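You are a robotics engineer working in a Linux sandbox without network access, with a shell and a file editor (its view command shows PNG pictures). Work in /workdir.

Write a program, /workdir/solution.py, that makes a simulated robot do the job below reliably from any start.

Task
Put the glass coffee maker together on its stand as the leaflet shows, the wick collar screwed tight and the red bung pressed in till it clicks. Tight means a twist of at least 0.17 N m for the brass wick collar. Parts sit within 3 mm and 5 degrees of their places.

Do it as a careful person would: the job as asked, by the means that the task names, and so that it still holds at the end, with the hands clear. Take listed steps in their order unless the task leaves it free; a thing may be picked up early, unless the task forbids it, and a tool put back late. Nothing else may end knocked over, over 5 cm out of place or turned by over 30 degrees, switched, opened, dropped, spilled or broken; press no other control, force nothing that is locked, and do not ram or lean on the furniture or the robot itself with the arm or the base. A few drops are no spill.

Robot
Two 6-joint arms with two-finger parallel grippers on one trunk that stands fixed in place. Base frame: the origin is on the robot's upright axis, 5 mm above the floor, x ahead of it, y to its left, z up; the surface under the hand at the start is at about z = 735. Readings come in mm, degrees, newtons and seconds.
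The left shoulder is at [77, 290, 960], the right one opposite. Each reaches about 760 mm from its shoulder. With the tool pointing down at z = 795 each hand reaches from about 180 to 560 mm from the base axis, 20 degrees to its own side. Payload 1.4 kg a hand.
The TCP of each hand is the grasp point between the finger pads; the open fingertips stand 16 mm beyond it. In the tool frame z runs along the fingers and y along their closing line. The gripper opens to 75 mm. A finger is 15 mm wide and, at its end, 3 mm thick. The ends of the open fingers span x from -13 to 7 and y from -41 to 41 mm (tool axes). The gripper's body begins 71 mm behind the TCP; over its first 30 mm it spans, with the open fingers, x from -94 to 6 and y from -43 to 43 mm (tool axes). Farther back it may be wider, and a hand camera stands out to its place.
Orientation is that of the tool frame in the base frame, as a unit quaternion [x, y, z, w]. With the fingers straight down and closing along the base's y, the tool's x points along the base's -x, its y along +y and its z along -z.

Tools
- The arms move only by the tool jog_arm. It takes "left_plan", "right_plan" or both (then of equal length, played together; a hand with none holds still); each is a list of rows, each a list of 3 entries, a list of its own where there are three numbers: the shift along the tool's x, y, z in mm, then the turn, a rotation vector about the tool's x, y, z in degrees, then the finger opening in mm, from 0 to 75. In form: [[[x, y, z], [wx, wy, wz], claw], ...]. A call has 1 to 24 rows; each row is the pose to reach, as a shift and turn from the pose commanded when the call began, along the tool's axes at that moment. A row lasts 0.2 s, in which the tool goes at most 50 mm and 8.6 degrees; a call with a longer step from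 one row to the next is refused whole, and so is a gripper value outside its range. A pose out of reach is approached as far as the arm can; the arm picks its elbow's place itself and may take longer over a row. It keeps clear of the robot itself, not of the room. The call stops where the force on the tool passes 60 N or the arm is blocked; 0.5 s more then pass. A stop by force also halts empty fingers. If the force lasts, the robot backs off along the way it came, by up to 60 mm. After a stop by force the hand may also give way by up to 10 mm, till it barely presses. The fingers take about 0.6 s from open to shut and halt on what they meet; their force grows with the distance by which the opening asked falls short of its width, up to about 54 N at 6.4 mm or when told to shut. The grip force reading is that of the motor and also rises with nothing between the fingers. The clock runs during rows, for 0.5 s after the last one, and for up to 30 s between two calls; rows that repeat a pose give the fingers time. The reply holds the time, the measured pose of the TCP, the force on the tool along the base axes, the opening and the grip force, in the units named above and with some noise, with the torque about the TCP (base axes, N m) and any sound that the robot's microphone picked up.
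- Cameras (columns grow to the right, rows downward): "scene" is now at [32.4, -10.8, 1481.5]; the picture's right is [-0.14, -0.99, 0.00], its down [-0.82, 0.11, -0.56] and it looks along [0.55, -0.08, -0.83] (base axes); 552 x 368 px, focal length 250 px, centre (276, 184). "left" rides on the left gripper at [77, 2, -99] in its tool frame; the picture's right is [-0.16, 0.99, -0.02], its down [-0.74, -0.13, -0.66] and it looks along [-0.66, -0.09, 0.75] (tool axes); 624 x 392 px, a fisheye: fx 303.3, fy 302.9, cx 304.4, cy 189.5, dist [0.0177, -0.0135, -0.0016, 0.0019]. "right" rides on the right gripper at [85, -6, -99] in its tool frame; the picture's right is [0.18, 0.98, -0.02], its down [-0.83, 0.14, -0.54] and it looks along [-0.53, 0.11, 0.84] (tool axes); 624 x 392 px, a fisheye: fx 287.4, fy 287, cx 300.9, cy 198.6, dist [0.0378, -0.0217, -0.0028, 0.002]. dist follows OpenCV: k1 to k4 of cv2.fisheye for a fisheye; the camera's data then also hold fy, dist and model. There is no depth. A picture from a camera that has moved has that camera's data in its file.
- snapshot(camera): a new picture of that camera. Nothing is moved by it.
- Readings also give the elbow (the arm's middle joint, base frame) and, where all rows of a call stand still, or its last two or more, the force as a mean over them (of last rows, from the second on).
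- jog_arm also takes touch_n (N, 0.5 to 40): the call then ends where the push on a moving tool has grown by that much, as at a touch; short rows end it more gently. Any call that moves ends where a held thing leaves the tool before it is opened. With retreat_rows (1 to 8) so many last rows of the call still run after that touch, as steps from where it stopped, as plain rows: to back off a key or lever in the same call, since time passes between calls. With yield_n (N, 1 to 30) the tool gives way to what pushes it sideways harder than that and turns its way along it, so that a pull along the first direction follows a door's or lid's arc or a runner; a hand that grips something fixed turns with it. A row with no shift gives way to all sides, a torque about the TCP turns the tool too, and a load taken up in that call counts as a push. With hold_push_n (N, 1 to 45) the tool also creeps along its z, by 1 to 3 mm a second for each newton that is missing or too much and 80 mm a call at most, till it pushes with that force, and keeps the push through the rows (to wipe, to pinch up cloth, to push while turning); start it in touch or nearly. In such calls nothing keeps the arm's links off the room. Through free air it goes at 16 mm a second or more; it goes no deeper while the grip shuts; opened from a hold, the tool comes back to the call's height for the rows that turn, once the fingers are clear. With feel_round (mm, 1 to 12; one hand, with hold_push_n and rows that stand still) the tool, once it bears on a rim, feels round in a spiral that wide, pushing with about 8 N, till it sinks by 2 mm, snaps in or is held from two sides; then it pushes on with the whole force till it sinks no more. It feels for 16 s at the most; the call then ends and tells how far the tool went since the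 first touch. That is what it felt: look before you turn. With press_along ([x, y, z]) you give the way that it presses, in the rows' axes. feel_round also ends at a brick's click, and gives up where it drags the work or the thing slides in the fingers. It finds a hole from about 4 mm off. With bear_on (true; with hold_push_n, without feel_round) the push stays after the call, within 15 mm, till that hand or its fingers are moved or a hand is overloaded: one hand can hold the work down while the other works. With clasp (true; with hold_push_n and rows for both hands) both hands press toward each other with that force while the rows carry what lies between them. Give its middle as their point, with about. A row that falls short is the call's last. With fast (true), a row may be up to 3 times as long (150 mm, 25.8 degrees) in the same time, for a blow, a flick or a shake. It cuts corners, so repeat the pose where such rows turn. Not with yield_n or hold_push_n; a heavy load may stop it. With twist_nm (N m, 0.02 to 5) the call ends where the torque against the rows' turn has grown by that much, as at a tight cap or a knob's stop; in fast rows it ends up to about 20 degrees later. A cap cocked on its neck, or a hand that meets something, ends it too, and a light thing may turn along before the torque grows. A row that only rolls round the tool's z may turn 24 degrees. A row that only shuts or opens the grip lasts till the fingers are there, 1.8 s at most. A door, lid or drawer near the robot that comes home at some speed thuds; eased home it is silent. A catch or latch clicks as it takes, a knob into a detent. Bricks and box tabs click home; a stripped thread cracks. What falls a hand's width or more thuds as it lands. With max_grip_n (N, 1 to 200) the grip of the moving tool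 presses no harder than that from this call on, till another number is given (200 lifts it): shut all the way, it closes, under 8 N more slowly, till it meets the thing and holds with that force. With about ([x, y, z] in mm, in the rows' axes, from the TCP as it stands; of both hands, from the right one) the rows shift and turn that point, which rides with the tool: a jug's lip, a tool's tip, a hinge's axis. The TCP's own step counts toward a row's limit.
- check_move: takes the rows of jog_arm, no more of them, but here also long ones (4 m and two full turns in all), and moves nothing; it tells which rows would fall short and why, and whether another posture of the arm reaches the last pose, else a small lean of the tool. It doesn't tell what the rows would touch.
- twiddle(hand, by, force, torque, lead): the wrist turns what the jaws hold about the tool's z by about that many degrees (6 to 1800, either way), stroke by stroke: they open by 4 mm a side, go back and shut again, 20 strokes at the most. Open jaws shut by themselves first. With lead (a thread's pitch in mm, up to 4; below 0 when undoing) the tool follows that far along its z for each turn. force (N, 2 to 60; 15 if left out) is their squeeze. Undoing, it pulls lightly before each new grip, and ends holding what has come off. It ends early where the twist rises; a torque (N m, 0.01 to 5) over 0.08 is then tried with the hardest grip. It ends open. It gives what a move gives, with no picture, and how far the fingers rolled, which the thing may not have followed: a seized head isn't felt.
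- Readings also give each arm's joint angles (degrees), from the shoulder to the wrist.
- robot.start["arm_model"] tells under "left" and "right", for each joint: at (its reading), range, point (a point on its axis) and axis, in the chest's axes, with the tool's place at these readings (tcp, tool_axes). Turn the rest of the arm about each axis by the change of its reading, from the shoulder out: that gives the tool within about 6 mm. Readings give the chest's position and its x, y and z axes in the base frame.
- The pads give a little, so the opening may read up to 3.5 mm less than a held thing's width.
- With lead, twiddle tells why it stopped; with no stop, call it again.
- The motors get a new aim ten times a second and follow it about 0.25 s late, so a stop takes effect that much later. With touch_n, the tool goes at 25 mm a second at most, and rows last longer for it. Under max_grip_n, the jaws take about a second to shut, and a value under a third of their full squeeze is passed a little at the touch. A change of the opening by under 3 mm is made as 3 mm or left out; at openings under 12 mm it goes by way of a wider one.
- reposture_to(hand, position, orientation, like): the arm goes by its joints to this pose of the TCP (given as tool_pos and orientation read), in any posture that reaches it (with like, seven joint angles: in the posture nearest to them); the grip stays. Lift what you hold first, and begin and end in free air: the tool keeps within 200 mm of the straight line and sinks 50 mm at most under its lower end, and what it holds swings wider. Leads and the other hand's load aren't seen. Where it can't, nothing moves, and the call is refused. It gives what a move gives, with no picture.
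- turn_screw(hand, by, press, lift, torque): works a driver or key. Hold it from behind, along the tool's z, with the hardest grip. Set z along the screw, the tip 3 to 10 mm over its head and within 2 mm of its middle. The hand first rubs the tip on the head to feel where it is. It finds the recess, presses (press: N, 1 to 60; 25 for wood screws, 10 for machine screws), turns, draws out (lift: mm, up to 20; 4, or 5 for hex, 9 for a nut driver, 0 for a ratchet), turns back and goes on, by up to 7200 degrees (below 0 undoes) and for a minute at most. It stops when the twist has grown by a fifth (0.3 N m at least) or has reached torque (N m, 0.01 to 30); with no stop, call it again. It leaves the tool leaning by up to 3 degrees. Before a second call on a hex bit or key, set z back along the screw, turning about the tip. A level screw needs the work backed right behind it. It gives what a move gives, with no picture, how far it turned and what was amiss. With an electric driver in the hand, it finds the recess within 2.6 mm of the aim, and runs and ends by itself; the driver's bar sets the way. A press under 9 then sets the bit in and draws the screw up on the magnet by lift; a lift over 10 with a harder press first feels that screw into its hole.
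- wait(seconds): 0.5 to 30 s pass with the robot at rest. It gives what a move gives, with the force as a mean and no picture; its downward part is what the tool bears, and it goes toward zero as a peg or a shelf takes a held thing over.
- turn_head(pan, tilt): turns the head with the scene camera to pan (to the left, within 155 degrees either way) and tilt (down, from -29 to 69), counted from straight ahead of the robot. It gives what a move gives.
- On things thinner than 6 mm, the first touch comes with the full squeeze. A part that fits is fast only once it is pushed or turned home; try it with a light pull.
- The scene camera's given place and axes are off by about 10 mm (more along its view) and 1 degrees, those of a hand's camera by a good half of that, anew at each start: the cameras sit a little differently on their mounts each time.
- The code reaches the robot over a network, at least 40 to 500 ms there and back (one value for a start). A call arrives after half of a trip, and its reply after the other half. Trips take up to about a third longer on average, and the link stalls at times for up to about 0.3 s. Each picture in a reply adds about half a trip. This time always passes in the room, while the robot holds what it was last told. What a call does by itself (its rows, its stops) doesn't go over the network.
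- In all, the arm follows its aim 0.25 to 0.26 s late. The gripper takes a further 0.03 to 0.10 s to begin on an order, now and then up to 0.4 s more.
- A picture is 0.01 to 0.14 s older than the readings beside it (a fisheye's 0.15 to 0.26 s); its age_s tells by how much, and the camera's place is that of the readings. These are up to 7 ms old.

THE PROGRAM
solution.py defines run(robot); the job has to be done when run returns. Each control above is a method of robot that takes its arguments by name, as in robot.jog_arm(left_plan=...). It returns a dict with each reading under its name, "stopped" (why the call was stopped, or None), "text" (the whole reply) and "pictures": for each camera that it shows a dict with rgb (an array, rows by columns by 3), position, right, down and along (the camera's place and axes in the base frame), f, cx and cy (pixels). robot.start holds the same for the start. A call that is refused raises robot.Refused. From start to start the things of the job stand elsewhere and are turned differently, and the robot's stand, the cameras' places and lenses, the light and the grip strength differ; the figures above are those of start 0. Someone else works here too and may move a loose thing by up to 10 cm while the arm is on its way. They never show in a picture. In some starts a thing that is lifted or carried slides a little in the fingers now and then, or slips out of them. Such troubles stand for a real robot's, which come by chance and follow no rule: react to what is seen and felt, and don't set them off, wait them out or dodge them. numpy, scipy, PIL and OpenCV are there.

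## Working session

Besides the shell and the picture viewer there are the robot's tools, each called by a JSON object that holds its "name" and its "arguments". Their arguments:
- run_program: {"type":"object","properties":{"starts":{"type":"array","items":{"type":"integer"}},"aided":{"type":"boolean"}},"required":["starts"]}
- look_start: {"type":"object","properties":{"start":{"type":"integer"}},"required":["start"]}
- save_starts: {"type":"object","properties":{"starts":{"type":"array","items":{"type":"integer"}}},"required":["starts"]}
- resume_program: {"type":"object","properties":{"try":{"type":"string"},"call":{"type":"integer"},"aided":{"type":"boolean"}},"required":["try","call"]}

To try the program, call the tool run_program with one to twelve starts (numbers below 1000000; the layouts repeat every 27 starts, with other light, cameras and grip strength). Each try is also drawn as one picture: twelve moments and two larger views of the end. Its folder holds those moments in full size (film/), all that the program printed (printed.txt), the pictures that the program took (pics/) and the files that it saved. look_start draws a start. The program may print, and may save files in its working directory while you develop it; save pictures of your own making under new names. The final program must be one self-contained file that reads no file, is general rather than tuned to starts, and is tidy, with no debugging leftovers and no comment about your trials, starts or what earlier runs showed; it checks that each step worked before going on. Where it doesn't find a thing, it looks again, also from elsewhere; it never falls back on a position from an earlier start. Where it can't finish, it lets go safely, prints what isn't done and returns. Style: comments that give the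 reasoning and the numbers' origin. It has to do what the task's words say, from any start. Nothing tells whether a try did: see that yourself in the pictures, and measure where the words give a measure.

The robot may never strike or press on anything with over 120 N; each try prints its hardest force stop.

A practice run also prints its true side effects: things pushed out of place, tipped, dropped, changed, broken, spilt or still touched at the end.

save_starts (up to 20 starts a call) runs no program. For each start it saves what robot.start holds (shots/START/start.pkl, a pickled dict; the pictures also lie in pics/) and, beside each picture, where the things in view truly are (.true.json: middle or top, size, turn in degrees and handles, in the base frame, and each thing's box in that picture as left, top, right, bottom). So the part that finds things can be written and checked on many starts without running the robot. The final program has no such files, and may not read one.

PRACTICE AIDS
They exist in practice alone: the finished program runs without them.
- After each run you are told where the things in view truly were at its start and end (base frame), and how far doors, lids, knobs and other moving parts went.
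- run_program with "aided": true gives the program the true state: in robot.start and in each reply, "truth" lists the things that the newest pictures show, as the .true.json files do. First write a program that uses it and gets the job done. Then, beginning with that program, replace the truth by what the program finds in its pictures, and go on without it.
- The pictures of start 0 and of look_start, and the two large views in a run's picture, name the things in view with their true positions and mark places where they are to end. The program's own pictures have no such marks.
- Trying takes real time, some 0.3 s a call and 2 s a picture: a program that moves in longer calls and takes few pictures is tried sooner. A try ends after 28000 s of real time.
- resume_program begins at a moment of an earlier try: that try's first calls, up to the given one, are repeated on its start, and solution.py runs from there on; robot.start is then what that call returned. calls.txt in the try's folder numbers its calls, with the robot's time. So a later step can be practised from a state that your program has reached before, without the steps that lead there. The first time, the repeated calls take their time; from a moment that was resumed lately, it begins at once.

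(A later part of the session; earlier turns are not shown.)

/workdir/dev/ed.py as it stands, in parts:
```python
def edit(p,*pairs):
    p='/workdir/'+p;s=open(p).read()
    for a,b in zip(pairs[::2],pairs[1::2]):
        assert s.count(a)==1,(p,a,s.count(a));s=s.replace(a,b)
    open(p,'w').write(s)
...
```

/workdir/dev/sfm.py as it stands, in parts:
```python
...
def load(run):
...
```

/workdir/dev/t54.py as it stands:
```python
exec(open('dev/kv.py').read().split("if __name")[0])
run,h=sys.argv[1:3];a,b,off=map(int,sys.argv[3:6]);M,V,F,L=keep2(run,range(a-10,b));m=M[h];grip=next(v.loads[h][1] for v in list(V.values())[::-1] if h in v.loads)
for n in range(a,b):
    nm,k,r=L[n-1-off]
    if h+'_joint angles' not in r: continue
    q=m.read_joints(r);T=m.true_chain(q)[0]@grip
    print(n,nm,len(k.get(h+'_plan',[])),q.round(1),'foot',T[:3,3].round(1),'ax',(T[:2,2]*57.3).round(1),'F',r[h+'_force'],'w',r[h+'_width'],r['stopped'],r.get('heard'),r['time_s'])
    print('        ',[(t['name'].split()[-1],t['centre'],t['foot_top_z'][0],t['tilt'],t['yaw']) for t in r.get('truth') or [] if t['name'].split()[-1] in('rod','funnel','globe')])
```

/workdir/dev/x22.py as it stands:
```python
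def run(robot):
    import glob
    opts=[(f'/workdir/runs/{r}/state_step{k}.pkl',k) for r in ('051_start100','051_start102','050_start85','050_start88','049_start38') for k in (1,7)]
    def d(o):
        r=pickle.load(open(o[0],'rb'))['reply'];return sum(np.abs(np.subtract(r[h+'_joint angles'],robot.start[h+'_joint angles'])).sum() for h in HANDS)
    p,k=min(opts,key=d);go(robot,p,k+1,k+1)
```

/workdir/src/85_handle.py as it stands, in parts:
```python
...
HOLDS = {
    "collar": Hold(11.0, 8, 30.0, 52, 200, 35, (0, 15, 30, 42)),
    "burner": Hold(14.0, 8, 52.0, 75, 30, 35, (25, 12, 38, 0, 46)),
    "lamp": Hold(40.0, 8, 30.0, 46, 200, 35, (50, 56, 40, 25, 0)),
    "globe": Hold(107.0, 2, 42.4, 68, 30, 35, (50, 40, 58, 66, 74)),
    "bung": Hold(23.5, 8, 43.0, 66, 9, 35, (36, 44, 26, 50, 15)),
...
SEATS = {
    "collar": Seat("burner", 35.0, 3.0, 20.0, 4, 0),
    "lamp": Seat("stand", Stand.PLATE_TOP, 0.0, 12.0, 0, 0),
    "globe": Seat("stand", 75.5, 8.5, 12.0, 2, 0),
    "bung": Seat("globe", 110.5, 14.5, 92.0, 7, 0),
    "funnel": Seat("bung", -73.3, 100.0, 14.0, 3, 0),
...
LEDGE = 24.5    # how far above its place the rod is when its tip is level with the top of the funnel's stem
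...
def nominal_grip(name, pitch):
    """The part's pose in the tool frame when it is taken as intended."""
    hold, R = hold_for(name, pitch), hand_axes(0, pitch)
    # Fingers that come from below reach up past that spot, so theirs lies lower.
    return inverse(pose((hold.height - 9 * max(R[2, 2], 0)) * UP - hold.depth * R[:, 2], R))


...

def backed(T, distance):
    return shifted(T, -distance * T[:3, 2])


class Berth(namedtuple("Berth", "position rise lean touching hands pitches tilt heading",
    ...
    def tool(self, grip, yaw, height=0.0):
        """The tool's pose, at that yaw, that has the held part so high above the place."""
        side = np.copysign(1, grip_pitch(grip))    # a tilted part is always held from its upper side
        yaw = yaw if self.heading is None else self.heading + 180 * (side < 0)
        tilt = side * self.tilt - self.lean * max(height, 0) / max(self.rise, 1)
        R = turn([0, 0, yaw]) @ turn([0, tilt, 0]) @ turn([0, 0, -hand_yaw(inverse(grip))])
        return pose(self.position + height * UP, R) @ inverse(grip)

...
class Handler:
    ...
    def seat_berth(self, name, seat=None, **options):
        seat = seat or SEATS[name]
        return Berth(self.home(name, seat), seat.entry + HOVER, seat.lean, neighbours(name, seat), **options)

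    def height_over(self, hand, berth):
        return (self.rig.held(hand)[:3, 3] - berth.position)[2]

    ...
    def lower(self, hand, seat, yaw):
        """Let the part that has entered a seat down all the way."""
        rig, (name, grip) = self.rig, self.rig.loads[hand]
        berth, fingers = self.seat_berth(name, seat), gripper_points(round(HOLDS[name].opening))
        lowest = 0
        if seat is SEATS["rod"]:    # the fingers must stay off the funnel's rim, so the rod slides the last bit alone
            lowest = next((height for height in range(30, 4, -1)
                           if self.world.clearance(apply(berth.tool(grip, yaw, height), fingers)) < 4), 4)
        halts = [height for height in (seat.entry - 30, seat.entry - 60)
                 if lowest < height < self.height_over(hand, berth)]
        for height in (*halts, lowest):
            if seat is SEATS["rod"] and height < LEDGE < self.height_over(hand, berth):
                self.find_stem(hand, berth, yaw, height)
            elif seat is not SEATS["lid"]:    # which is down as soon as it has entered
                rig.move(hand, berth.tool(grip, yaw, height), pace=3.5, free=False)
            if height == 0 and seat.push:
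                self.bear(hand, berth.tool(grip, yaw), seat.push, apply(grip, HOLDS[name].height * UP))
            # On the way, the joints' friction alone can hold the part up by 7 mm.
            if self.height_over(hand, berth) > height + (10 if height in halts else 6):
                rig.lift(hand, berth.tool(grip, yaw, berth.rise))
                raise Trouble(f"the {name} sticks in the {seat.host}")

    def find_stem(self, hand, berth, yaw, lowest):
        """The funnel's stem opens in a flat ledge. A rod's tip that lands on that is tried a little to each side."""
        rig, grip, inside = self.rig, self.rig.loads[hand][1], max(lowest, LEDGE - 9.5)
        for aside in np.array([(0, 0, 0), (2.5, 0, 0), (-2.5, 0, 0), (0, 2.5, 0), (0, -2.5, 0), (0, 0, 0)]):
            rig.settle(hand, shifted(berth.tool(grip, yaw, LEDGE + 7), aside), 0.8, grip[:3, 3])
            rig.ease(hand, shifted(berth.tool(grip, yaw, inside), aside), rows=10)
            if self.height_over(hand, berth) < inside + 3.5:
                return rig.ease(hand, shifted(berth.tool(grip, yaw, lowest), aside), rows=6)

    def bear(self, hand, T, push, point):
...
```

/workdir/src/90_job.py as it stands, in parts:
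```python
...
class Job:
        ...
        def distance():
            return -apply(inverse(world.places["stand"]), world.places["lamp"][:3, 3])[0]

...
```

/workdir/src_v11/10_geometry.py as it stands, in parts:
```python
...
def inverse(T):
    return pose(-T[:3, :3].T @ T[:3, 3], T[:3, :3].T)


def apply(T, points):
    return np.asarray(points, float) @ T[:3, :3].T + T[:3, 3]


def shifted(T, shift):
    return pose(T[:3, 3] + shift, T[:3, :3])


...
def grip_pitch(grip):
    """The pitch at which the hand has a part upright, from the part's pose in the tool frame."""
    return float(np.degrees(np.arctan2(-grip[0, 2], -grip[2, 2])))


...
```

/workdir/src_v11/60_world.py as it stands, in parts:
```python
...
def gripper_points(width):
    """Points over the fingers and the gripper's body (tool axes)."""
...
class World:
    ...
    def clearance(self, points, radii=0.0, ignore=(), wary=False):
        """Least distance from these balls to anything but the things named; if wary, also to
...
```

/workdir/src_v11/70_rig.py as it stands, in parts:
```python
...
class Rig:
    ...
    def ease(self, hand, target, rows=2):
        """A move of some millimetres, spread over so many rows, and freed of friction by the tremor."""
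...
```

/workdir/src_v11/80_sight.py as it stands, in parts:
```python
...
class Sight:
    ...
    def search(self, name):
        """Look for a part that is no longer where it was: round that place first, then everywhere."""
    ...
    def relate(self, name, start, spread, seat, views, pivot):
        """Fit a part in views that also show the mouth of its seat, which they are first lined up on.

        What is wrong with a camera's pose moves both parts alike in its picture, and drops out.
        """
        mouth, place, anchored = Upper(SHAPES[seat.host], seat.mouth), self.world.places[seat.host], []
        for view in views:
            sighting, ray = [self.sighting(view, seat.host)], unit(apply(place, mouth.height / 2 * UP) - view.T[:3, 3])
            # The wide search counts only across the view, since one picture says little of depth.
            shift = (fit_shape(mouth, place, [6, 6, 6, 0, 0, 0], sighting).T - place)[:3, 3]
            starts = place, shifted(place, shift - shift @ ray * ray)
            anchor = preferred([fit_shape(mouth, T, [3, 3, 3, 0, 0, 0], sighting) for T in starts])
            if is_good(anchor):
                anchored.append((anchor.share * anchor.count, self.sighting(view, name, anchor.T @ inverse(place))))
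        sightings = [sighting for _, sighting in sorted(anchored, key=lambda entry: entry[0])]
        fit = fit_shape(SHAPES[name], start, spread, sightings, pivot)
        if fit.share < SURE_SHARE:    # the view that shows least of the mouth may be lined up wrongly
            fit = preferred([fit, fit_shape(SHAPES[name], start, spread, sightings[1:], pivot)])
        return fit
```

```bash
cd /workdir; cp src_v11/85_handle.py src/85_handle.py; python3 - <<'E'
exec(open('dev/ed.py').read())
edit('src/85_handle.py','''        berth, fingers = self.seat_berth(name, seat), gripper_points(round(HOLDS[name].opening))
        lowest = 0
        if seat is SEATS["rod"]:    # the fingers must stay off the funnel's rim, so the rod slides the last bit alone
            lowest = next((height for height in range(15, 30)
                           if self.world.clearance(apply(berth.tool(grip, yaw, height), fingers)) > 2.5), 30)
''','''        berth = self.seat_berth(name, seat)
        lowest = max(rod_drop(grip), LEDGE - 9.5) if seat is SEATS["rod"] else 0
''','''            if self.height_over(hand, berth) < inside + 3.5:
                return
''','''            if self.height_over(hand, berth) < inside + 3.5:
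                return rig.ease(hand, shifted(berth.tool(grip, yaw, rod_drop(grip)), aside), rows=6)
''','''def backed(T, distance):
''','''def rod_drop(grip):
    """How far the rod has to slide home alone, because the open fingers must stay off the funnel's rim."""
    fingers = apply(inverse(nominal_grip("rod", grip_pitch(grip))), gripper_points(HOLDS["rod"].opening))
    return next((drop for drop in range(5, 21)
                 if SHAPES["funnel"].distance(fingers + (SEATS["rod"].height + drop) * UP).min() > 4), 21)


def backed(T, distance):
''')
edit('src/80_sight.py','''        sightings = [sighting for _, sighting in sorted(anchored, key=lambda entry: entry[0])]
''','''        anchored.sort(key=lambda entry: entry[0])
        # A mere sliver of the mouth would line up anywhere along itself.
        sightings = [sighting for edges, sighting in anchored if edges > anchored[-1][0] / 6]
''')
E
cat > dev/t55.py <<'E'
exec(open('dev/kv.py').read().split("if __name")[0])
print([rod_drop(nominal_grip('rod',p)) for p in (36,42,44,46,50,56,62,68,80)])
E
python3 dev/t55.py; sed -i 's/go(robot,p,k+1,k+1)/go(robot,p,k+1,k+1+(k==7))/' dev/x22.py; sh dev/mk.sh dev/x22.py
```

```text
[5, 5, 6, 7, 9, 11, 14, 16, 21]
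```

{"name": "resume_program", "arguments": {"try": "051_start102", "call": 630, "aided": true}}

```text
start 102: the program ran to its end; ended at 1240 s after 106 calls; force stops 0; side effects: none; picture: runs/059_start102/film.png
truly, at the start (base frame, mm): coffee maker stand middle [481.0, -75.0, 789.0], turned -100.0 degrees; copper spirit burner middle [358.0, 67.0, 763.0], turned -77.0 degrees; glass globe middle [537.0, 182.0, 806.0], turned -104.0 degrees; glass funnel middle [468.0, -300.0, 855.0], turned -94.0 degrees; blue filter rod middle [475.0, -211.0, 810.0], turned -94.0 degrees; black funnel lid middle [281.0, -61.0, 761.0], turned -95.0 degrees; brass wick collar middle [468.0, 94.0, 755.0], turned -78.0 degrees; red rubber bung middle [302.0, 285.0, 757.0], turned -57.0 degrees
truly, at the end (base frame, mm): coffee maker stand middle [481.0, -74.0, 789.0], turned -100.0 degrees; copper spirit burner middle [493.0, -77.0, 777.0], turned -158.0 degrees; glass globe middle [493.0, -75.0, 882.0], turned -126.0 degrees; glass funnel middle [494.0, -75.0, 953.0], turned -50.0 degrees; blue filter rod middle [494.0, -76.0, 992.0], turned -80.0 degrees; black funnel lid middle [495.0, -74.0, 1059.0], turned -144.0 degrees; brass wick collar middle [493.0, -77.0, 799.0], turned -122.0 degrees; red rubber bung middle [493.0, -75.0, 943.0], turned -92.0 degrees
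```

```bash
cd /workdir; grep -v "fit " runs/059_start102/dbg.txt | sed -n 18,80p | cut -c1-160; n=$(awk '/assemble rod/{r=1} r&&/>release/{print $1,$4; exit}' runs/059_start102/dbg.txt); set -- $n; python3 dev/t54.py 059_start102 $2 $(($1-5)) $(($1+4)) 630 | cut -c1-220
```

```text
   grip None [ 495.1  -73.6 1062.6] lean 21.2 | true [474.0, -82.0] foot 1064.0 tilt 22
652 1098s >review right [495.5 -73.5 938.9]
652 1098s >enter right Seat(host='funnel', height=86.5, entry=105.5, mouth=140.0, push=0, lean=22) 27.492488993157036
653 1101s >line_up right Seat(host='funnel', height=86.5, entry=105.5, mouth=140.0, push=0, lean=22) 27.492488993157036
653 1101s >watch left
   ease in rod [-0.8  1.   3. ] | true [481.0, -83.0] foot 1034.0 tilt 16
669 1131s >lower right Seat(host='funnel', height=86.5, entry=105.5, mouth=140.0, push=0, lean=22) 27.492488993157036
   ease in rod [-0.5 -0.7  0.9] | true [490.0, -78.0] foot 958.0 tilt 3
   ease in rod [-1.  -0.2  3. ] | true [490.0, -78.0] foot 952.0 tilt 0
679 1152s >release right
682 1157s >is_home rod right
   home True | true [493.0, -76.0] foot 943.0 tilt 0
== mark step8 call 684
   time 1157.9
684 1158s >assemble lid
684 1158s >fetch lid [ 495.5  -73.5 1037.8]
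685 1162s >pick lid Plan(score=32.0, hand='right', pitch=44)
687 1168s >review right [284.5 -66.1 770.4]
687 1168s >close_on right lid 76.67815103496463
   closed True 20.8 | true [283.0, -62.0] foot 744.0 tilt 0
     lift F 0.0 [-1.4 -1.9 -0.2] z 777 ang 0.8
     lift F 0.0 [-0.8 -1.  -1.2] z 796 ang 0.4
     lift F 0.3 [-1.2 -1.3 -0.1] z 808 ang 0.4
697 1180s >measure_grip right
   grip None [284.6 -62.2 774. ] lean 0.3 | true [281.0, -63.0] foot 778.0 tilt 0
699 1181s >insert right Seat(host='funnel', height=185.4, entry=6.6, mouth=140.0, push=0, lean=8)
699 1181s >bring right [ 495.5  -73.5 1037.8]
701 1189s >measure_grip right
   grip None [ 454.6  -93.5 1101.5] lean 7.6 | true [446.0, -96.0] foot 1102.0 tilt 8
704 1192s >measure_grip right
   grip None [ 496.1  -72.7 1063.2] lean 7.9 | true [488.0, -75.0] foot 1063.0 tilt 8
706 1193s >review right [ 495.5  -73.5 1037.8]
706 1193s >enter right Seat(host='funnel', height=185.4, entry=6.6, mouth=140.0, push=0, lean=8) 27.492488993157036
707 1196s >line_up right Seat(host='funnel', height=185.4, entry=6.6, mouth=140.0, push=0, lean=8) 27.492488993157036
707 1196s >watch left
   ease in lid [2.1 0.8 1.6] | true [495.0, -74.0] foot 1042.0 tilt 0
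731 1231s >lower right Seat(host='funnel', height=185.4, entry=6.6, mouth=140.0, push=0, lean=8) 27.492488993157036
731 1231s >release right
733 1235s >is_home lid right
   home True | true [495.0, -74.0] foot 1042.0 tilt 0
== mark step9 call 735
   time 1235.9
674 jog_arm 7 [26.2 12.7 82.1 37.4 88.1 -3. ] foot [494.8 -74.6 967.7] ax [-4.9 -2.4] F [1.7, 1.4, 0.5] w 12.6 None None 1139.9
         [('globe', [494.0, -77.0, 882.0], 820.0, 0, -131.0), ('funnel', [494.0, -77.0, 953.0], 857.0, 0, -67.0), ('rod', [489.0, -80.0, 1021.0], 971.0, 5, -79.0)]
675 jog_arm 7 [26.3 12.7 81.2 38.1 88.  -2.8] foot [494.7 -73.2 972.3] ax [-5.  -2.7] F [-1.9, -0.9, -3.4] w 12.6 None None 1141.9
         [('globe', [494.0, -77.0, 882.0], 820.0, 0, -131.0), ('funnel', [494.0, -77.0, 953.0], 857.0, 0, -67.0), ('rod', [489.0, -79.0, 1025.0], 975.0, 6, -79.0)]
676 jog_arm 7 [26.2 12.6 81.2 38.  88.  -2.8] foot [495.4 -73.4 972.8] ax [-5.1 -2.7] F [3.6, 1.7, 2.1] w 12.6 None None 1143.9
         [('globe', [494.0, -77.0, 882.0], 820.0, 0, -131.0), ('funnel', [494.0, -77.0, 953.0], 857.0, 0, -67.0), ('rod', [489.0, -79.0, 1026.0], 976.0, 6, -79.0)]
677 jog_arm 7 [26.3 12.9 81.2 38.  88.2 -2.9] foot [495.5 -73.5 971.1] ax [-5.  -2.5] F [-1.8, -1.9, -1.9] w 12.6 None None 1145.8
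         [('globe', [494.0, -77.0, 882.0], 820.0, 0, -131.0), ('funnel', [494.0, -77.0, 953.0], 857.0, 0, -67.0), ('rod', [489.0, -79.0, 1024.0], 974.0, 5, -79.0)]
678 jog_arm 15 [26.3 15.4 80.1 39.2 88.3 -2.9] foot [494.9 -74.4 954.6] ax [-2.7 -1.2] F [-5.2, -2.0, -3.0] w 12.6 None None 1149.5
         [('globe', [493.0, -77.0, 882.0], 820.0, 0, -131.0), ('funnel', [493.0, -77.0, 953.0], 857.0, 0, -67.0), ('rod', [490.0, -78.0, 1008.0], 958.0, 3, -79.0)]
679 jog_arm 11 [26.3 17.2 78.3 40.8 88.  -2.9] foot [494.3 -73.8 947.7] ax [-1.1 -0.6] F [-0.9, -1.5, 0.1] w 12.6 None None 1152.3
         [('globe', [494.0, -76.0, 890.0], 823.0, 4, -128.0), ('funnel', [490.0, -78.0, 960.0], 862.0, 4, -53.0), ('rod', [490.0, -78.0, 1001.0], 952.0, 0, -78.0)]
680 jog_arm 1 [26.2 17.2 78.3 40.8 88.  -2.9] foot [494.3 -74.1 947.7] ax [-1.1 -0.7] F [-2.0, -0.3, -0.4] w 12.6 None None 1153.1
         [('globe', [494.0, -76.0, 890.0], 823.0, 4, -128.0), ('funnel', [490.0, -78.0, 960.0], 862.0, 4, -53.0), ('rod', [490.0, -78.0, 1001.0], 952.0, 0, -78.0)]
681 jog_arm 4 [26.3 17.2 78.3 41.  88.  -2.8] foot [493.2 -73.6 947.5] ax [-0.9 -0.7] F [-1.6, -0.7, 0.5] w 29.6 None None 1154.7
         [('globe', [492.0, -76.0, 882.0], 820.0, 0, -126.0), ('funnel', [493.0, -76.0, 953.0], 857.0, 0, -50.0), ('rod', [493.0, -76.0, 992.0], 943.0, 0, -80.0)]
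682 jog_arm 8 [26.2  9.3 78.3 49.  87.9 -2.9] foot [454.8 -93.4 989.7] ax [-0.8 -0.6] F [5.8, 1.9, 3.0] w 29.6 None None 1156.9
         [('globe', [492.0, -76.0, 882.0], 820.0, 0, -126.0), ('funnel', [493.0, -76.0, 953.0], 857.0, 0, -50.0), ('rod', [493.0, -76.0, 992.0], 943.0, 0, -80.0)]
```

```bash
cd /workdir; cat > dev/t57.py <<'E'
import re,glob,pickle,numpy as np,sys
for f in sorted(sum([glob.glob('runs/'+a+'*/dbg.txt') for a in sys.argv[1:]],[])):
    txt=open(f).read();a=re.search(r'mark step7 call (\d+)',txt);b=re.search(r'mark step8 call (\d+)',txt)
    if not a or 'mark step0' not in txt: continue
    try: L=pickle.load(open(f[:-7]+'keep.pkl','rb'))[3]
    except Exception as e: continue
    last=None;ev=[];rel=None
    for n in range(int(a[1]),int(b[1]) if b else len(L)):
        nm,k,r=L[n-1];t={t['name'].split()[-1]:t for t in r.get('truth') or []}
        if 'funnel' in t:
            s=np.r_[t['funnel']['centre'],t['funnel']['yaw'],t['funnel']['tilt']]
            h=t['rod']['foot_top_z'][0]-t['funnel']['foot_top_z'][0]-86 if 'rod' in t else None
            if h is not None and 5<h<20: rel=(t['rod']['yaw'],t['funnel']['yaw'],t['rod']['tilt'],h)
            if last is not None and np.abs(s-last).max()>=2: ev.append((n,h,(s-last).tolist()))
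            last=s
    print(f[5:-8],rel,ev)
E
python3 dev/t57.py 04[3-9] 05[01]
```

```text
044_start14 None [(750, 34.0, [0.0, 0.0, 0.0, 18.0, 0.0])]
044_start15 (-68.0, -57.0, 2, 6.0) []
044_start16 (-71.0, -56.0, 3, 12.0) []
044_start17 (-70.0, -55.0, 2, 8.0) []
044_start18 (-67.0, -54.0, 1, 7.0) []
044_start22 (-69.0, -59.0, 2, 9.0) []
044_start41 None []
044_start68 (-50.0, -19.0, 4, 19.0) []
045_start14 (-50.0, -21.0, 4, 17.0) []
045_start41 (-50.0, -21.0, 3, 16.0) []
045_start42 (-69.0, -54.0, 2, 6.0) []
045_start44 (-73.0, -55.0, 2, 9.0) []
045_start45 (-68.0, -51.0, 2, 6.0) []
045_start68 (-49.0, -21.0, 4, 17.0) []
046_start43 (-71.0, -50.0, 3, 12.0) []
046_start46 (-79.0, -68.0, 2, 7.0) []
046_start48 (-90.0, -106.0, 1, 15.0) [(537, 20.0, [6.0, 2.0, 2.0, -38.0, 5.0]), (538, 15.0, [-7.0, -3.0, -2.0, 0.0, -4.0]), (539, 23.0, [6.0, 2.0, 2.0, 0.0, 3.0]), (540, 44.0, [-9.0, -3.0, -2.0, 0.0, -4.0])]
046_start49 (-70.0, -54.0, 1, 6.0) []
046_start50 (-71.0, -58.0, 2, 10.0) []
046_start68 None []
046_start95 (-49.0, -21.0, 3, 18.0) []
048_start43 (-70.0, -58.0, 2, 13.0) []
048_start44 (-70.0, -58.0, 3, 17.0) []
048_start45 (-67.0, -56.0, 3, 16.0) []
048_start46 (-78.0, -67.0, 3, 14.0) []
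048_start49 (-73.0, -59.0, 1, 11.0) []
049_start33 (-67.0, -56.0, 3, 16.0) []
049_start37 (-66.0, -56.0, 3, 13.0) []
049_start38 (-57.0, -48.0, 2, 10.0) []
049_start40 (-57.0, -47.0, 3, 13.0) []
049_start41 None []
049_start42 (-68.0, -47.0, 2, 12.0) []
049_start47 (-74.0, -57.0, 3, 16.0) []
049_start50 (-70.0, -53.0, 3, 16.0) []
050_start81 (-72.0, -59.0, 3, 15.0) []
050_start82 (-74.0, -63.0, 3, 17.0) []
050_start83 (-74.0, -56.0, 3, 15.0) []
050_start84 (-62.0, -48.0, 3, 12.0) []
050_start85 (-65.0, -55.0, 3, 13.0) []
050_start86 (-73.0, -66.0, 3, 14.0) []
050_start87 (-66.0, -64.0, 3, 13.0) []
050_start88 (-72.0, -60.0, 3, 14.0) []
050_start89 (-77.0, -57.0, 3, 14.0) []
050_start90 (-65.0, -49.0, 3, 14.0) []
051_start100 (-79.0, -67.0, 3, 11.0) []
051_start101 (-74.0, -59.0, 3, 14.0) []
051_start102 (-79.0, -67.0, 2, 14.0) [(679, -204.0, [-1.0, 1.0, 0.0, 7.0, 0.0])]
051_start103 (-69.0, -58.0, 3, 14.0) []
051_start104 (-69.0, -58.0, 3, 14.0) []
051_start91 (-59.0, -50.0, 3, 16.0) []
051_start92 (-58.0, -48.0, 3, 14.0) []
051_start93 (-69.0, -51.0, 3, 14.0) []
051_start94 (-59.0, 39.0, 2, 15.0) [(614, 25.0, [2.0, 2.0, 0.0, 0.0, 0.0]), (616, 15.0, [0.0, -1.0, 0.0, 86.0, 0.0])]
051_start96 (-68.0, -56.0, 2, 12.0) []
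```

```bash
cd /workdir; cat > dev/raw3.py <<'E'
import numpy as np,os
from scipy.spatial.transform import Rotation
def run(robot):
    todo=open('/workdir/dev/todo.txt').read().split('\n');open('/workdir/dev/todo.txt','w').write('\n'.join(todo[1:]))
    N,YAW,LEAN,J=map(float,todo[0].split());print('case',todo[0]);rnd=np.random.default_rng()
    def th(r,n): return next(t for t in r['truth'] if t['name'].endswith(n))
    r=robot.start;R0=Rotation.from_quat(r['right_orientation']).as_matrix();st=dict(r=r,T=np.eye(4))
    st['T'][:3,:3]=R0
    u=np.array([np.cos(np.radians(27.5)),np.sin(np.radians(27.5)),0]);side=np.cross([0,0,1],u)
    arm=-(Rotation.from_rotvec(-side*np.radians(5.5)).apply([0,0,1])*91-8*R0[:,2])   # TCP -> tip
    def pose(h,off):
        Q=Rotation.from_rotvec([0,0,np.radians(YAW)]).as_matrix()@Rotation.from_rotvec(side*np.radians(5.5-LEAN*h*0.175)).as_matrix()
        T=np.eye(4);T[:3,:3]=Q@R0;T[:3,3]=arm+[off[0],off[1],h-32]-Q@arm;return T
    def fs(r): t=th(r,'funnel');return np.r_[t['centre'],t['yaw'],t['tilt']]
    def goto(T):
        D=np.linalg.inv(st['T'])@T;w=Rotation.from_matrix(D[:3,:3]).as_rotvec(degrees=True);n=int(max(np.linalg.norm(D[:3,3])/1.7,np.linalg.norm(w)/2))+1
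        a=fs(st['r']);h0=th(st['r'],'rod')['foot_top_z'][0]-943
        st['r']=r=robot.jog_arm(right_plan=[[(D[:3,3]*(i+1)/n).tolist(),(w*(i+1)/n).tolist(),0] for i in range(n)]);st['T']=T
        b=th(r,'rod')
        if np.abs(fs(r)-a).max()>=3: print('  kick',i_,h0,'>',b['foot_top_z'][0]-943,(fs(r)-a).tolist(),'rod',b['yaw'],b['tilt'],'funnel',a[3])
        return b['foot_top_z'][0]-943
    lows=[]
    for i_ in range(int(N)):
        off=rnd.normal(size=2)*J
        lows.append(int(min([goto(pose(h,off)) for h in (32,22,17,12,7,2,18,34)])))
    print(lows,fs(st['r']))
E
cp dev/raw3.py solution.py; printf "25 0 1 0.7\n25 0 0 0.7\n25 0 1 0.7\n" > dev/todo.txt
```

```text
(no output)
```

{"name": "resume_program", "arguments": {"try": "051_start102", "call": 676, "aided": true}}

```text
start 102: the program ran to its end; ended at 1468 s after 200 calls; force stops 0; side effects: balloon filter is still touched; picture: runs/060_start102/film.png
truly, at the start (base frame, mm): coffee maker stand middle [481.0, -75.0, 789.0], turned -100.0 degrees; copper spirit burner middle [358.0, 67.0, 763.0], turned -77.0 degrees; glass globe middle [537.0, 182.0, 806.0], turned -104.0 degrees; glass funnel middle [468.0, -300.0, 855.0], turned -94.0 degrees; blue filter rod middle [475.0, -211.0, 810.0], turned -94.0 degrees; black funnel lid middle [281.0, -61.0, 761.0], turned -95.0 degrees; brass wick collar middle [468.0, 94.0, 755.0], turned -78.0 degrees; red rubber bung middle [302.0, 285.0, 757.0], turned -57.0 degrees
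truly, at the end (base frame, mm): coffee maker stand middle [481.0, -75.0, 789.0], turned -100.0 degrees; copper spirit burner middle [493.0, -78.0, 777.0], turned -158.0 degrees; glass globe middle [494.0, -77.0, 882.0], turned -87.0 degrees; glass funnel middle [495.0, -77.0, 953.0], turned -23.0 degrees; blue filter rod middle [492.0, -83.0, 1023.0], turned -79.0 degrees; black funnel lid middle [281.0, -61.0, 761.0], turned -95.0 degrees; brass wick collar middle [493.0, -78.0, 799.0], turned -122.0 degrees; red rubber bung middle [494.0, -77.0, 943.0], turned -53.0 degrees
12 27.0 > 25.0 [-7.0, -3.0, -1.0, 0.0, -4.0] rod -79.0 4 funnel -24.0
  kick 12 25.0 > 31.0 [-3.0, -1.0, -1.0, 0.0, -1.0] rod -79.0 5 funnel -24.0
  kick 13 25.0 > 26.0 [5.0, 2.0, 1.0, 0.0, 3.0] rod -79.0 4 funnel -24.0
  kick 13 26.0 > 27.0 [3.0, 1.0, 1.0, 0.0, 1.0] rod -79.0 4 funnel -24.0
  kick 13 27.0 > 25.0 [-7.0, -2.0, -2.0, 0.0, -3.0] rod -79.0 4 funnel -24.0
  kick 14 25.0 > 26.0 [4.0, 1.0, 1.0, 0.0, 2.0] rod -79.0 4 funnel -24.0
  kick 14 26.0 > 27.0 [4.0, 2.0, 1.0, 0.0, 2.0] rod -79.0 5 funnel -24.0
  kick 14 27.0 > 25.0 [-8.0, -3.0, -2.0, 0.0, -4.0] rod -79.0 4 funnel -24.0
  kick 15 26.0 > 26.0 [5.0, 2.0, 1.0, 0.0, 3.0] rod -79.0 4 funnel -24.0
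  kick 15 26.0 > 25.0 [-6.0, -3.0, -2.0, 0.0, -3.0] rod -79.0 4 funnel -24.0
  kick 16 25.0 > 26.0 [3.0, 2.0, 1.0, 0.0, 2.0] rod -79.0 4 funnel -24.0
  kick 16 26.0 > 27.0 [4.0, 1.0, 1.0, 0.0, 2.0] rod -79.0 4 funnel -24.0
  kick 16 27.0 > 25.0 [-7.0, -3.0, -2.0, 0.0, -4.0] rod -79.0 4 funnel -24.0
  kick 18 25.0 > 26.0 [4.0, 2.0, 1.0, 0.0, 2.0] rod -79.0 4 funnel -24.0
  kick 18 26.0 > 27.0 [4.0, 1.0, 1.0, 0.0, 2.0] rod -79.0 4 funnel -24.0
  kick 18 27.0 > 25.0 [-8.0, -3.0, -2.0, 0.0, -4.0] rod -79.0 4 funnel -24.0
  kick 19 25.0 > 26.0 [3.0, 2.0, 1.0, 0.0, 2.0] rod -79.0 4 funnel -24.0
  kick 19 26.0 > 27.0 [5.0, 1.0, 1.0, 0.0, 2.0] rod -79.0 4 funnel -24.0
  kick 19 27.0 > 25.0 [-8.0, -3.0, -2.0, 0.0, -4.0] rod -79.0 4 funnel -24.0
  kick 20 25.0 > 26.0 [3.0, 1.0, 1.0, 0.0, 2.0] rod -79.0 4 funnel -24.0
  kick 20 26.0 > 27.0 [5.0, 1.0, 1.0, 0.0, 2.0] rod -79.0 4 funnel -24.0
  kick 20 27.0 > 25.0 [-7.0, -2.0, -2.0, 0.0, -3.0] rod -79.0 4 funnel -24.0
  kick 21 25.0 > 26.0 [4.0, 2.0, 1.0, 0.0, 2.0] rod -79.0 4 funnel -23.0
  kick 21 26.0 > 27.0 [5.0, 2.0, 1.0, -1.0, 3.0] rod -79.0 4 funnel -23.0
  kick 21 27.0 > 25.0 [-8.0, -3.0, -2.0, 1.0, -4.0] rod -79.0 3 funnel -24.0
  kick 22 26.0 > 27.0 [4.0, 2.0, 1.0, 0.0, 2.0] rod -79.0 4 funnel -23.0
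  kick 22 27.0 > 25.0 [-7.0, -3.0, -2.0, 0.0, -4.0] rod -79.0 3 funnel -23.0
  kick 23 26.0 > 26.0 [4.0, 2.0, 1.0, 0.0, 2.0] rod -79.0 4 funnel -23.0
  kick 23 26.0 > 25.0 [-6.0, -3.0, -1.0, 0.0, -3.0] rod -79.0 4 funnel -23.0
  kick 24 26.0 > 26.0 [3.0, 1.0, 1.0, 0.0, 1.0] rod -79.0 3 funnel -23.0
  kick 24 26.0 > 27.0 [5.0, 3.0, 1.0, 0.0, 3.0] rod -79.0 4 funnel -23.0
  kick 24 27.0 > 26.0 [-7.0, -4.0, -2.0, 0.0, -4.0] rod -79.0 4 funnel -23.0
[4, 2, 3, 6, 4, 25, 25, 4, 3, 3, 25, 2, 25, 25, 25, 25, 25, 4, 25, 25, 25, 25, 25, 25, 25] [495. -77. 953. -23.   0.]
```

{"name": "resume_program", "arguments": {"try": "051_start102", "call": 676, "aided": true}}

```text
start 102: the program ran to its end; ended at 1465 s after 200 calls; force stops 0; side effects: balloon funnel broken; balloon filter broken; bit~0/6 is still touched; picture: runs/061_start102/film.png
truly, at the start (base frame, mm): coffee maker stand middle [481.0, -75.0, 789.0], turned -100.0 degrees; copper spirit burner middle [358.0, 67.0, 763.0], turned -77.0 degrees; glass globe middle [537.0, 182.0, 806.0], turned -104.0 degrees; glass funnel middle [468.0, -300.0, 855.0], turned -94.0 degrees; blue filter rod middle [475.0, -211.0, 810.0], turned -94.0 degrees; black funnel lid middle [281.0, -61.0, 761.0], turned -95.0 degrees; brass wick collar middle [468.0, 94.0, 755.0], turned -78.0 degrees; red rubber bung middle [302.0, 285.0, 757.0], turned -57.0 degrees
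truly, at the end (base frame, mm): coffee maker stand middle [473.0, -86.0, 789.0], turned -105.0 degrees; copper spirit burner middle [484.0, -89.0, 777.0], turned -165.0 degrees; glass globe middle [680.0, 481.0, 782.0], turned -15.0 degrees; glass funnel middle [-8072.0, -11968.0, -59996.0], turned -22.0 degrees; blue filter rod middle [-8149.0, -12971.0, -59975.0], turned -81.0 degrees; black funnel lid middle [281.0, -61.0, 761.0], turned -95.0 degrees; brass wick collar middle [484.0, -89.0, 799.0], turned -129.0 degrees; red rubber bung middle [665.0, 423.0, 768.0], turned -23.0 degrees; leaflet middle [780.0, 159.0, 876.0], turned -97.0 degrees
case 25 0 0 0.7
  kick 0 32.0 > -60969.0 [-8566.0, -11891.0, -60949.0, 45.0, 92.0] rod -81.0 7 funnel -67.0
[-60969, -60969, -60969, -60969, -60969, -60969, -60969, -60969, -60969, -60969, -60969, -60969, -60969, -60969, -60969, -60969, -60969, -60969, -60969, -60969, -60969, -60969, -60969, -60969, -60969] [-8.0720e+03 -1.1968e+04 -5.9996e+04 -2.2000e+01  9.2000e+01]
```

```bash
cd /workdir; head -8 runs/060_start102/printed.txt; head -4 runs/061_start102/calls.txt | cut -c1-100; sed -n 676,681p runs/061_start102/calls.txt; python3 - <<'E'
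s=open('dev/raw3.py').read()
s=s[:s.index("        b=th(r,'rod')")]+'''        b=th(r,'rod');d=fs(r)-a
        if abs(d[3])>=3 or abs(d[2])>=4 or r.get('heard'): print('  kick',i_,h0,'>',b['foot_top_z'][0]-943,d.tolist(),'rod',b['centre'],b['yaw'],b['tilt'],'funnel',a,r.get('heard'),r['right_force']);raise SystemExit
        return b['foot_top_z'][0]-943
    lows=[]
    try:
      for i_ in range(int(N)):
        off=rnd.normal(size=2)*J+[0,0.7]
        for h in (32,29,26,23,20,17,14,11,8,5,2):
            low=goto(pose(h,off))
            if low>h+7: break
        lows.append(int(low));goto(pose(18,off));goto(pose(34,off))
    except SystemExit: pass
    print(lows,fs(st['r']),th(st['r'],'rod')['yaw'])
'''
open('dev/raw3.py','w').write(s)
E
cp dev/raw3.py solution.py; printf "8 0 1 0.5\n8 0 1 0.5\n8 6 1 0.5\n8 -6 1 0.5\n" > dev/todo.txt
```

```text
case 25 0 1 0.7
  kick 0 7.0 > 4.0 [0.0, 1.0, 0.0, 43.0, 0.0] rod -79.0 0 funnel -67.0
  kick 5 25.0 > 26.0 [3.0, 1.0, 1.0, 0.0, 1.0] rod -79.0 4 funnel -24.0
  kick 5 26.0 > 27.0 [4.0, 1.0, 1.0, 0.0, 2.0] rod -79.0 4 funnel -24.0
  kick 5 27.0 > 25.0 [-8.0, -3.0, -2.0, 0.0, -4.0] rod -79.0 4 funnel -24.0
  kick 6 25.0 > 26.0 [4.0, 1.0, 1.0, 0.0, 2.0] rod -79.0 4 funnel -24.0
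  kick 6 26.0 > 27.0 [3.0, 1.0, 1.0, 0.0, 1.0] rod -79.0 5 funnel -24.0
  kick 6 27.0 > 26.0 [-6.0, -2.0, -1.0, 0.0, -3.0] rod -79.0 4 funnel -24.0
1 2.0 s jog_arm
2 4.0 s jog_arm
3 7.1 s jog_arm
4 10.0 s jog_arm
676 1145.7 s jog_arm
677 1147.5 s jog_arm
678 1149.8 s jog_arm
679 1151.0 s jog_arm
680 1152.1 s jog_arm
681 1153.3 s jog_arm
```

{"name": "resume_program", "arguments": {"try": "051_start102", "call": 676, "aided": true}}

```text
start 102: the program ran to its end; ended at 1151 s after 5 calls; force stops 0; side effects: balloon filter is still touched; picture: runs/062_start102/film.png
truly, at the start (base frame, mm): coffee maker stand middle [481.0, -75.0, 789.0], turned -100.0 degrees; copper spirit burner middle [358.0, 67.0, 763.0], turned -77.0 degrees; glass globe middle [537.0, 182.0, 806.0], turned -104.0 degrees; glass funnel middle [468.0, -300.0, 855.0], turned -94.0 degrees; blue filter rod middle [475.0, -211.0, 810.0], turned -94.0 degrees; black funnel lid middle [281.0, -61.0, 761.0], turned -95.0 degrees; brass wick collar middle [468.0, 94.0, 755.0], turned -78.0 degrees; red rubber bung middle [302.0, 285.0, 757.0], turned -57.0 degrees
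truly, at the end (base frame, mm): coffee maker stand middle [481.0, -74.0, 789.0], turned -100.0 degrees; copper spirit burner middle [493.0, -77.0, 777.0], turned -158.0 degrees; glass globe middle [497.0, -73.0, 891.0], turned -125.0 degrees; glass funnel middle [495.0, -76.0, 961.0], turned -38.0 degrees; blue filter rod middle [492.0, -78.0, 1015.0], turned -83.0 degrees; black funnel lid middle [281.0, -61.0, 761.0], turned -95.0 degrees; brass wick collar middle [493.0, -77.0, 799.0], turned -122.0 degrees; red rubber bung middle [495.0, -75.0, 952.0], turned -91.0 degrees; leaflet middle [779.0, 159.0, 876.0], turned -97.0 degrees
case 8 0 1 0.5
  kick 0 24.0 > 23.0 [2.0, 2.0, 8.0, 29.0, 2.0] rod [493.0, -78.0, 1016.0] -83.0 5 funnel [494. -77. 953. -67.   0.] None [-2.3, -1.0, -3.3]
[] [496. -75. 961. -38.   2.] -83.0
```

{"name": "resume_program", "arguments": {"try": "051_start102", "call": 676, "aided": true}}

```text
start 102: the program ran to its end; ended at 1153 s after 8 calls; force stops 0; side effects: balloon filter is still touched; picture: runs/063_start102/film.png
truly, at the start (base frame, mm): coffee maker stand middle [481.0, -75.0, 789.0], turned -100.0 degrees; copper spirit burner middle [358.0, 67.0, 763.0], turned -77.0 degrees; glass globe middle [537.0, 182.0, 806.0], turned -104.0 degrees; glass funnel middle [468.0, -300.0, 855.0], turned -94.0 degrees; blue filter rod middle [475.0, -211.0, 810.0], turned -94.0 degrees; black funnel lid middle [281.0, -61.0, 761.0], turned -95.0 degrees; brass wick collar middle [468.0, 94.0, 755.0], turned -78.0 degrees; red rubber bung middle [302.0, 285.0, 757.0], turned -57.0 degrees
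truly, at the end (base frame, mm): coffee maker stand middle [469.0, -91.0, 789.0], turned -115.0 degrees; copper spirit burner middle [479.0, -94.0, 777.0], turned -173.0 degrees; glass globe middle [518.0, -58.0, 893.0], turned 87.0 degrees; glass funnel middle [513.0, -59.0, 963.0], turned 151.0 degrees; blue filter rod middle [504.0, -62.0, 1028.0], turned -79.0 degrees; black funnel lid middle [281.0, -61.0, 761.0], turned -95.0 degrees; brass wick collar middle [479.0, -94.0, 799.0], turned -137.0 degrees; red rubber bung middle [514.0, -59.0, 954.0], turned 119.0 degrees; leaflet middle [779.0, 159.0, 876.0], turned -97.0 degrees
case 8 0 1 0.5
  kick 0 16.0 > 36.0 [22.0, 20.0, 10.0, 219.0, 4.0] rod [505.0, -61.0, 1029.0] -79.0 7 funnel [494. -77. 953. -67.   0.] None [1.0, 2.6, 2.8]
[] [516. -57. 963. 152.   4.] -79.0
```

{"name": "resume_program", "arguments": {"try": "051_start102", "call": 676, "aided": true}}

```text
start 102: the program ran to its end; ended at 1154 s after 7 calls; force stops 0; side effects: balloon globe on the floor; balloon bung on the floor; balloon funnel broken; picture: runs/064_start102/film.png
truly, at the start (base frame, mm): coffee maker stand middle [481.0, -75.0, 789.0], turned -100.0 degrees; copper spirit burner middle [358.0, 67.0, 763.0], turned -77.0 degrees; glass globe middle [537.0, 182.0, 806.0], turned -104.0 degrees; glass funnel middle [468.0, -300.0, 855.0], turned -94.0 degrees; blue filter rod middle [475.0, -211.0, 810.0], turned -94.0 degrees; black funnel lid middle [281.0, -61.0, 761.0], turned -95.0 degrees; brass wick collar middle [468.0, 94.0, 755.0], turned -78.0 degrees; red rubber bung middle [302.0, 285.0, 757.0], turned -57.0 degrees
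truly, at the end (base frame, mm): coffee maker stand middle [467.0, -95.0, 789.0], turned -109.0 degrees; copper spirit burner middle [479.0, -98.0, 777.0], turned -168.0 degrees; glass globe middle [650.0, 661.0, 713.0], turned -179.0 degrees; glass funnel middle [-8073.0, -11972.0, -60000.0], turned -71.0 degrees; blue filter rod middle [721.0, -239.0, 754.0], turned 89.0 degrees; black funnel lid middle [281.0, -61.0, 761.0], turned -95.0 degrees; brass wick collar middle [479.0, -98.0, 799.0], turned -132.0 degrees; red rubber bung middle [637.0, 628.0, 762.0], turned -148.0 degrees; leaflet middle [779.0, 159.0, 876.0], turned -97.0 degrees
case 8 6 1 0.5
  kick 0 18.0 > -206.0 [-8567.0, -11895.0, -60953.0, -4.0, 5.0] rod [721.0, -235.0, 754.0] 89.0 94 funnel [494. -77. 953. -67.   0.] crash, thud, thud, thud [-0.8, -0.4, 0.8]
[] [-8.0730e+03 -1.1972e+04 -6.0000e+04 -7.1000e+01  5.0000e+00] 89.0
```

{"name": "resume_program", "arguments": {"try": "051_start102", "call": 676, "aided": true}}

```text
start 102: the program ran to its end; ended at 1185 s after 33 calls; force stops 0; side effects: balloon filter is still touched; picture: runs/065_start102/film.png
truly, at the start (base frame, mm): coffee maker stand middle [481.0, -75.0, 789.0], turned -100.0 degrees; copper spirit burner middle [358.0, 67.0, 763.0], turned -77.0 degrees; glass globe middle [537.0, 182.0, 806.0], turned -104.0 degrees; glass funnel middle [468.0, -300.0, 855.0], turned -94.0 degrees; blue filter rod middle [475.0, -211.0, 810.0], turned -94.0 degrees; black funnel lid middle [281.0, -61.0, 761.0], turned -95.0 degrees; brass wick collar middle [468.0, 94.0, 755.0], turned -78.0 degrees; red rubber bung middle [302.0, 285.0, 757.0], turned -57.0 degrees
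truly, at the end (base frame, mm): coffee maker stand middle [481.0, -74.0, 789.0], turned -100.0 degrees; copper spirit burner middle [493.0, -77.0, 777.0], turned -158.0 degrees; glass globe middle [494.0, -76.0, 890.0], turned -126.0 degrees; glass funnel middle [490.0, -79.0, 960.0], turned -50.0 degrees; blue filter rod middle [489.0, -80.0, 1006.0], turned -85.0 degrees; black funnel lid middle [281.0, -61.0, 761.0], turned -95.0 degrees; brass wick collar middle [493.0, -77.0, 799.0], turned -122.0 degrees; red rubber bung middle [490.0, -79.0, 951.0], turned -92.0 degrees; leaflet middle [779.0, 159.0, 876.0], turned -97.0 degrees
case 8 -6 1 0.5
  kick 2 4.0 > 13.0 [-4.0, -2.0, 7.0, 17.0, 5.0] rod [489.0, -80.0, 1006.0] -85.0 1 funnel [494. -77. 953. -67.   0.] None [1.3, 0.7, 0.7]
[25, 3, 4] [490. -79. 960. -50.   5.] -85.0
```

```bash
cd /workdir; cat > dev/t58.py <<'E'
import re,glob,pickle,numpy as np,sys
w=lambda a:(a+180)%360-180
rows=[]
for f in sorted(sum([glob.glob('runs/'+a+'*/dbg.txt') for a in sys.argv[1:]],[])):
    txt=open(f).read()
    marks={int(m[2]):m[1] for m in re.finditer(r'mark step(\d) call (\d+)',txt)}
    if '7' not in marks.values() or 'mark step0' not in txt: continue
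    try: L=pickle.load(open(f[:-7]+'keep.pkl','rb'))[3]
    except Exception as e: continue
    inv={v:k for k,v in marks.items()};tt={};last=None;ev=[];at7=None
    for n in range(1,len(L)+1):
        nm,k,r=L[n-1];t={t['name'].split()[-1]:t for t in r.get('truth') or []};tt.update(t)
        if n==inv['7'] and 'bung' in tt: at7=[tt[x]['yaw'] for x in ('stand','globe','bung','funnel')]
        if n>=inv['7'] and 'funnel' in t:
            s=np.r_[t['funnel']['centre'][2],t['funnel']['yaw']]
            if last is not None and np.abs(s-last).max()>=3: ev.append((n-inv['7'],n>inv.get('8',1e9),(s-last).tolist()))
            last=s
    if at7: rows.append((w(at7[3]-at7[2]),w(at7[2]-at7[1]),w(at7[1]-at7[0]),w(at7[3]-at7[1]),f[5:-8],ev))
print('fun-bung bung-globe globe-stand fun-globe')
for r in sorted(rows): print(*r)
E
python3 dev/t58.py 03 04 05[01]
```

```text
fun-bung bung-globe globe-stand fun-globe
-58.0 153.0 -45.0 95.0 051_start94 [(56, False, [0.0, 86.0])]
-24.0 119.0 -47.0 95.0 037_start37 []
-21.0 120.0 -46.0 99.0 049_start37 []
-18.0 115.0 -39.0 97.0 051_start91 []
-17.0 119.0 -46.0 102.0 039_start37 []
-13.0 120.0 -47.0 107.0 033_start10 []
0.0 26.0 25.0 26.0 037_start28 []
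21.0 70.0 -82.0 91.0 048_start44 []
22.0 35.0 -4.0 57.0 033_start12 []
22.0 72.0 -45.0 94.0 039_start40 []
23.0 70.0 -81.0 93.0 045_start44 []
24.0 71.0 -45.0 95.0 049_start40 []
24.0 72.0 -46.0 96.0 033_start13 []
25.0 27.0 -53.0 52.0 031_start4 []
25.0 40.0 -17.0 65.0 039_start39 []
25.0 68.0 -81.0 93.0 044_start17 []
26.0 44.0 -15.0 70.0 051_start93 []
27.0 17.0 -8.0 44.0 049_start41 []
29.0 27.0 -53.0 56.0 050_start85 []
30.0 26.0 -52.0 56.0 039_start58 []
30.0 33.0 -31.0 63.0 046_start48 [(45, False, [2.0, -38.0])]
30.0 34.0 -31.0 64.0 051_start102 [(49, False, [0.0, 7.0])]
31.0 17.0 12.0 48.0 044_start14 [(90, False, [0.0, 18.0])]
36.0 25.0 -53.0 61.0 035_start31 []
37.0 37.0 -47.0 74.0 039_start38 []
40.0 2.0 11.0 42.0 045_start14 [(100, True, [0.0, -6.0])]
42.0 35.0 -45.0 77.0 051_start92 []
42.0 37.0 -47.0 79.0 049_start38 [(94, True, [0.0, -9.0])]
43.0 8.0 -4.0 51.0 044_start41 []
44.0 8.0 -23.0 52.0 050_start87 []
46.0 30.0 -53.0 76.0 048_start46 []
46.0 31.0 -55.0 77.0 046_start46 []
48.0 -9.0 14.0 39.0 045_start41 []
49.0 29.0 -55.0 78.0 051_start100 [(122, True, [0.0, -4.0])]
52.0 7.0 -22.0 59.0 037_start33 []
52.0 7.0 -22.0 59.0 049_start33 []
52.0 7.0 -21.0 59.0 031_start6 []
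53.0 -11.0 11.0 42.0 046_start95 []
53.0 -10.0 11.0 43.0 046_start68 []
54.0 -12.0 11.0 42.0 045_start68 []
54.0 21.0 -76.0 75.0 035_start34 []
55.0 5.0 -5.0 60.0 044_start68 []
59.0 -9.0 -16.0 50.0 050_start86 []
60.0 -16.0 -36.0 44.0 048_start43 []
60.0 25.0 -87.0 85.0 033_start2 []
62.0 -17.0 -35.0 45.0 044_start16 []
62.0 32.0 -95.0 94.0 039_start29 []
63.0 11.0 -75.0 74.0 050_start88 []
63.0 12.0 -74.0 75.0 039_start61 []
63.0 28.0 -99.0 91.0 033_start8 []
63.0 29.0 -100.0 92.0 037_start35 []
65.0 -10.0 -16.0 55.0 037_start32 []
65.0 32.0 -96.0 97.0 050_start83 []
67.0 -40.0 25.0 27.0 050_start82 []
67.0 -16.0 -35.0 51.0 046_start43 []
67.0 13.0 -75.0 80.0 031_start7 []
67.0 30.0 -100.0 97.0 050_start89 []
69.0 -42.0 25.0 27.0 031_start1 []
72.0 9.0 -32.0 81.0 048_start49 []
73.0 -37.0 -39.0 36.0 051_start101 []
73.0 -9.0 -16.0 64.0 039_start32 []
73.0 13.0 -37.0 86.0 044_start22 []
74.0 -35.0 -40.0 39.0 049_start47 []
74.0 -8.0 -15.0 66.0 033_start5 []
74.0 14.0 -38.0 88.0 051_start103 []
75.0 -38.0 -37.0 37.0 048_start45 []
75.0 35.0 -51.0 110.0 050_start84 []
76.0 -36.0 -38.0 40.0 044_start18 []
76.0 -16.0 -54.0 60.0 033_start0 []
77.0 -45.0 27.0 32.0 039_start63 []
78.0 -34.0 -39.0 44.0 045_start45 []
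78.0 34.0 -52.0 112.0 037_start30 []
79.0 11.0 -36.0 90.0 046_start49 []
82.0 -44.0 -3.0 38.0 051_start104 []
84.0 35.0 -54.0 119.0 033_start3 []
85.0 3.0 -61.0 88.0 051_start96 []
86.0 -47.0 -4.0 39.0 046_start50 []
86.0 -22.0 -55.0 64.0 050_start81 []
87.0 -43.0 -4.0 44.0 049_start50 []
87.0 3.0 -63.0 90.0 044_start15 []
88.0 -18.0 -56.0 70.0 037_start27 []
89.0 3.0 -62.0 92.0 045_start42 []
94.0 6.0 -63.0 100.0 049_start42 []
100.0 -72.0 26.0 28.0 035_start36 []
107.0 -78.0 27.0 29.0 050_start90 []
110.0 -80.0 28.0 30.0 033_start9 []
```

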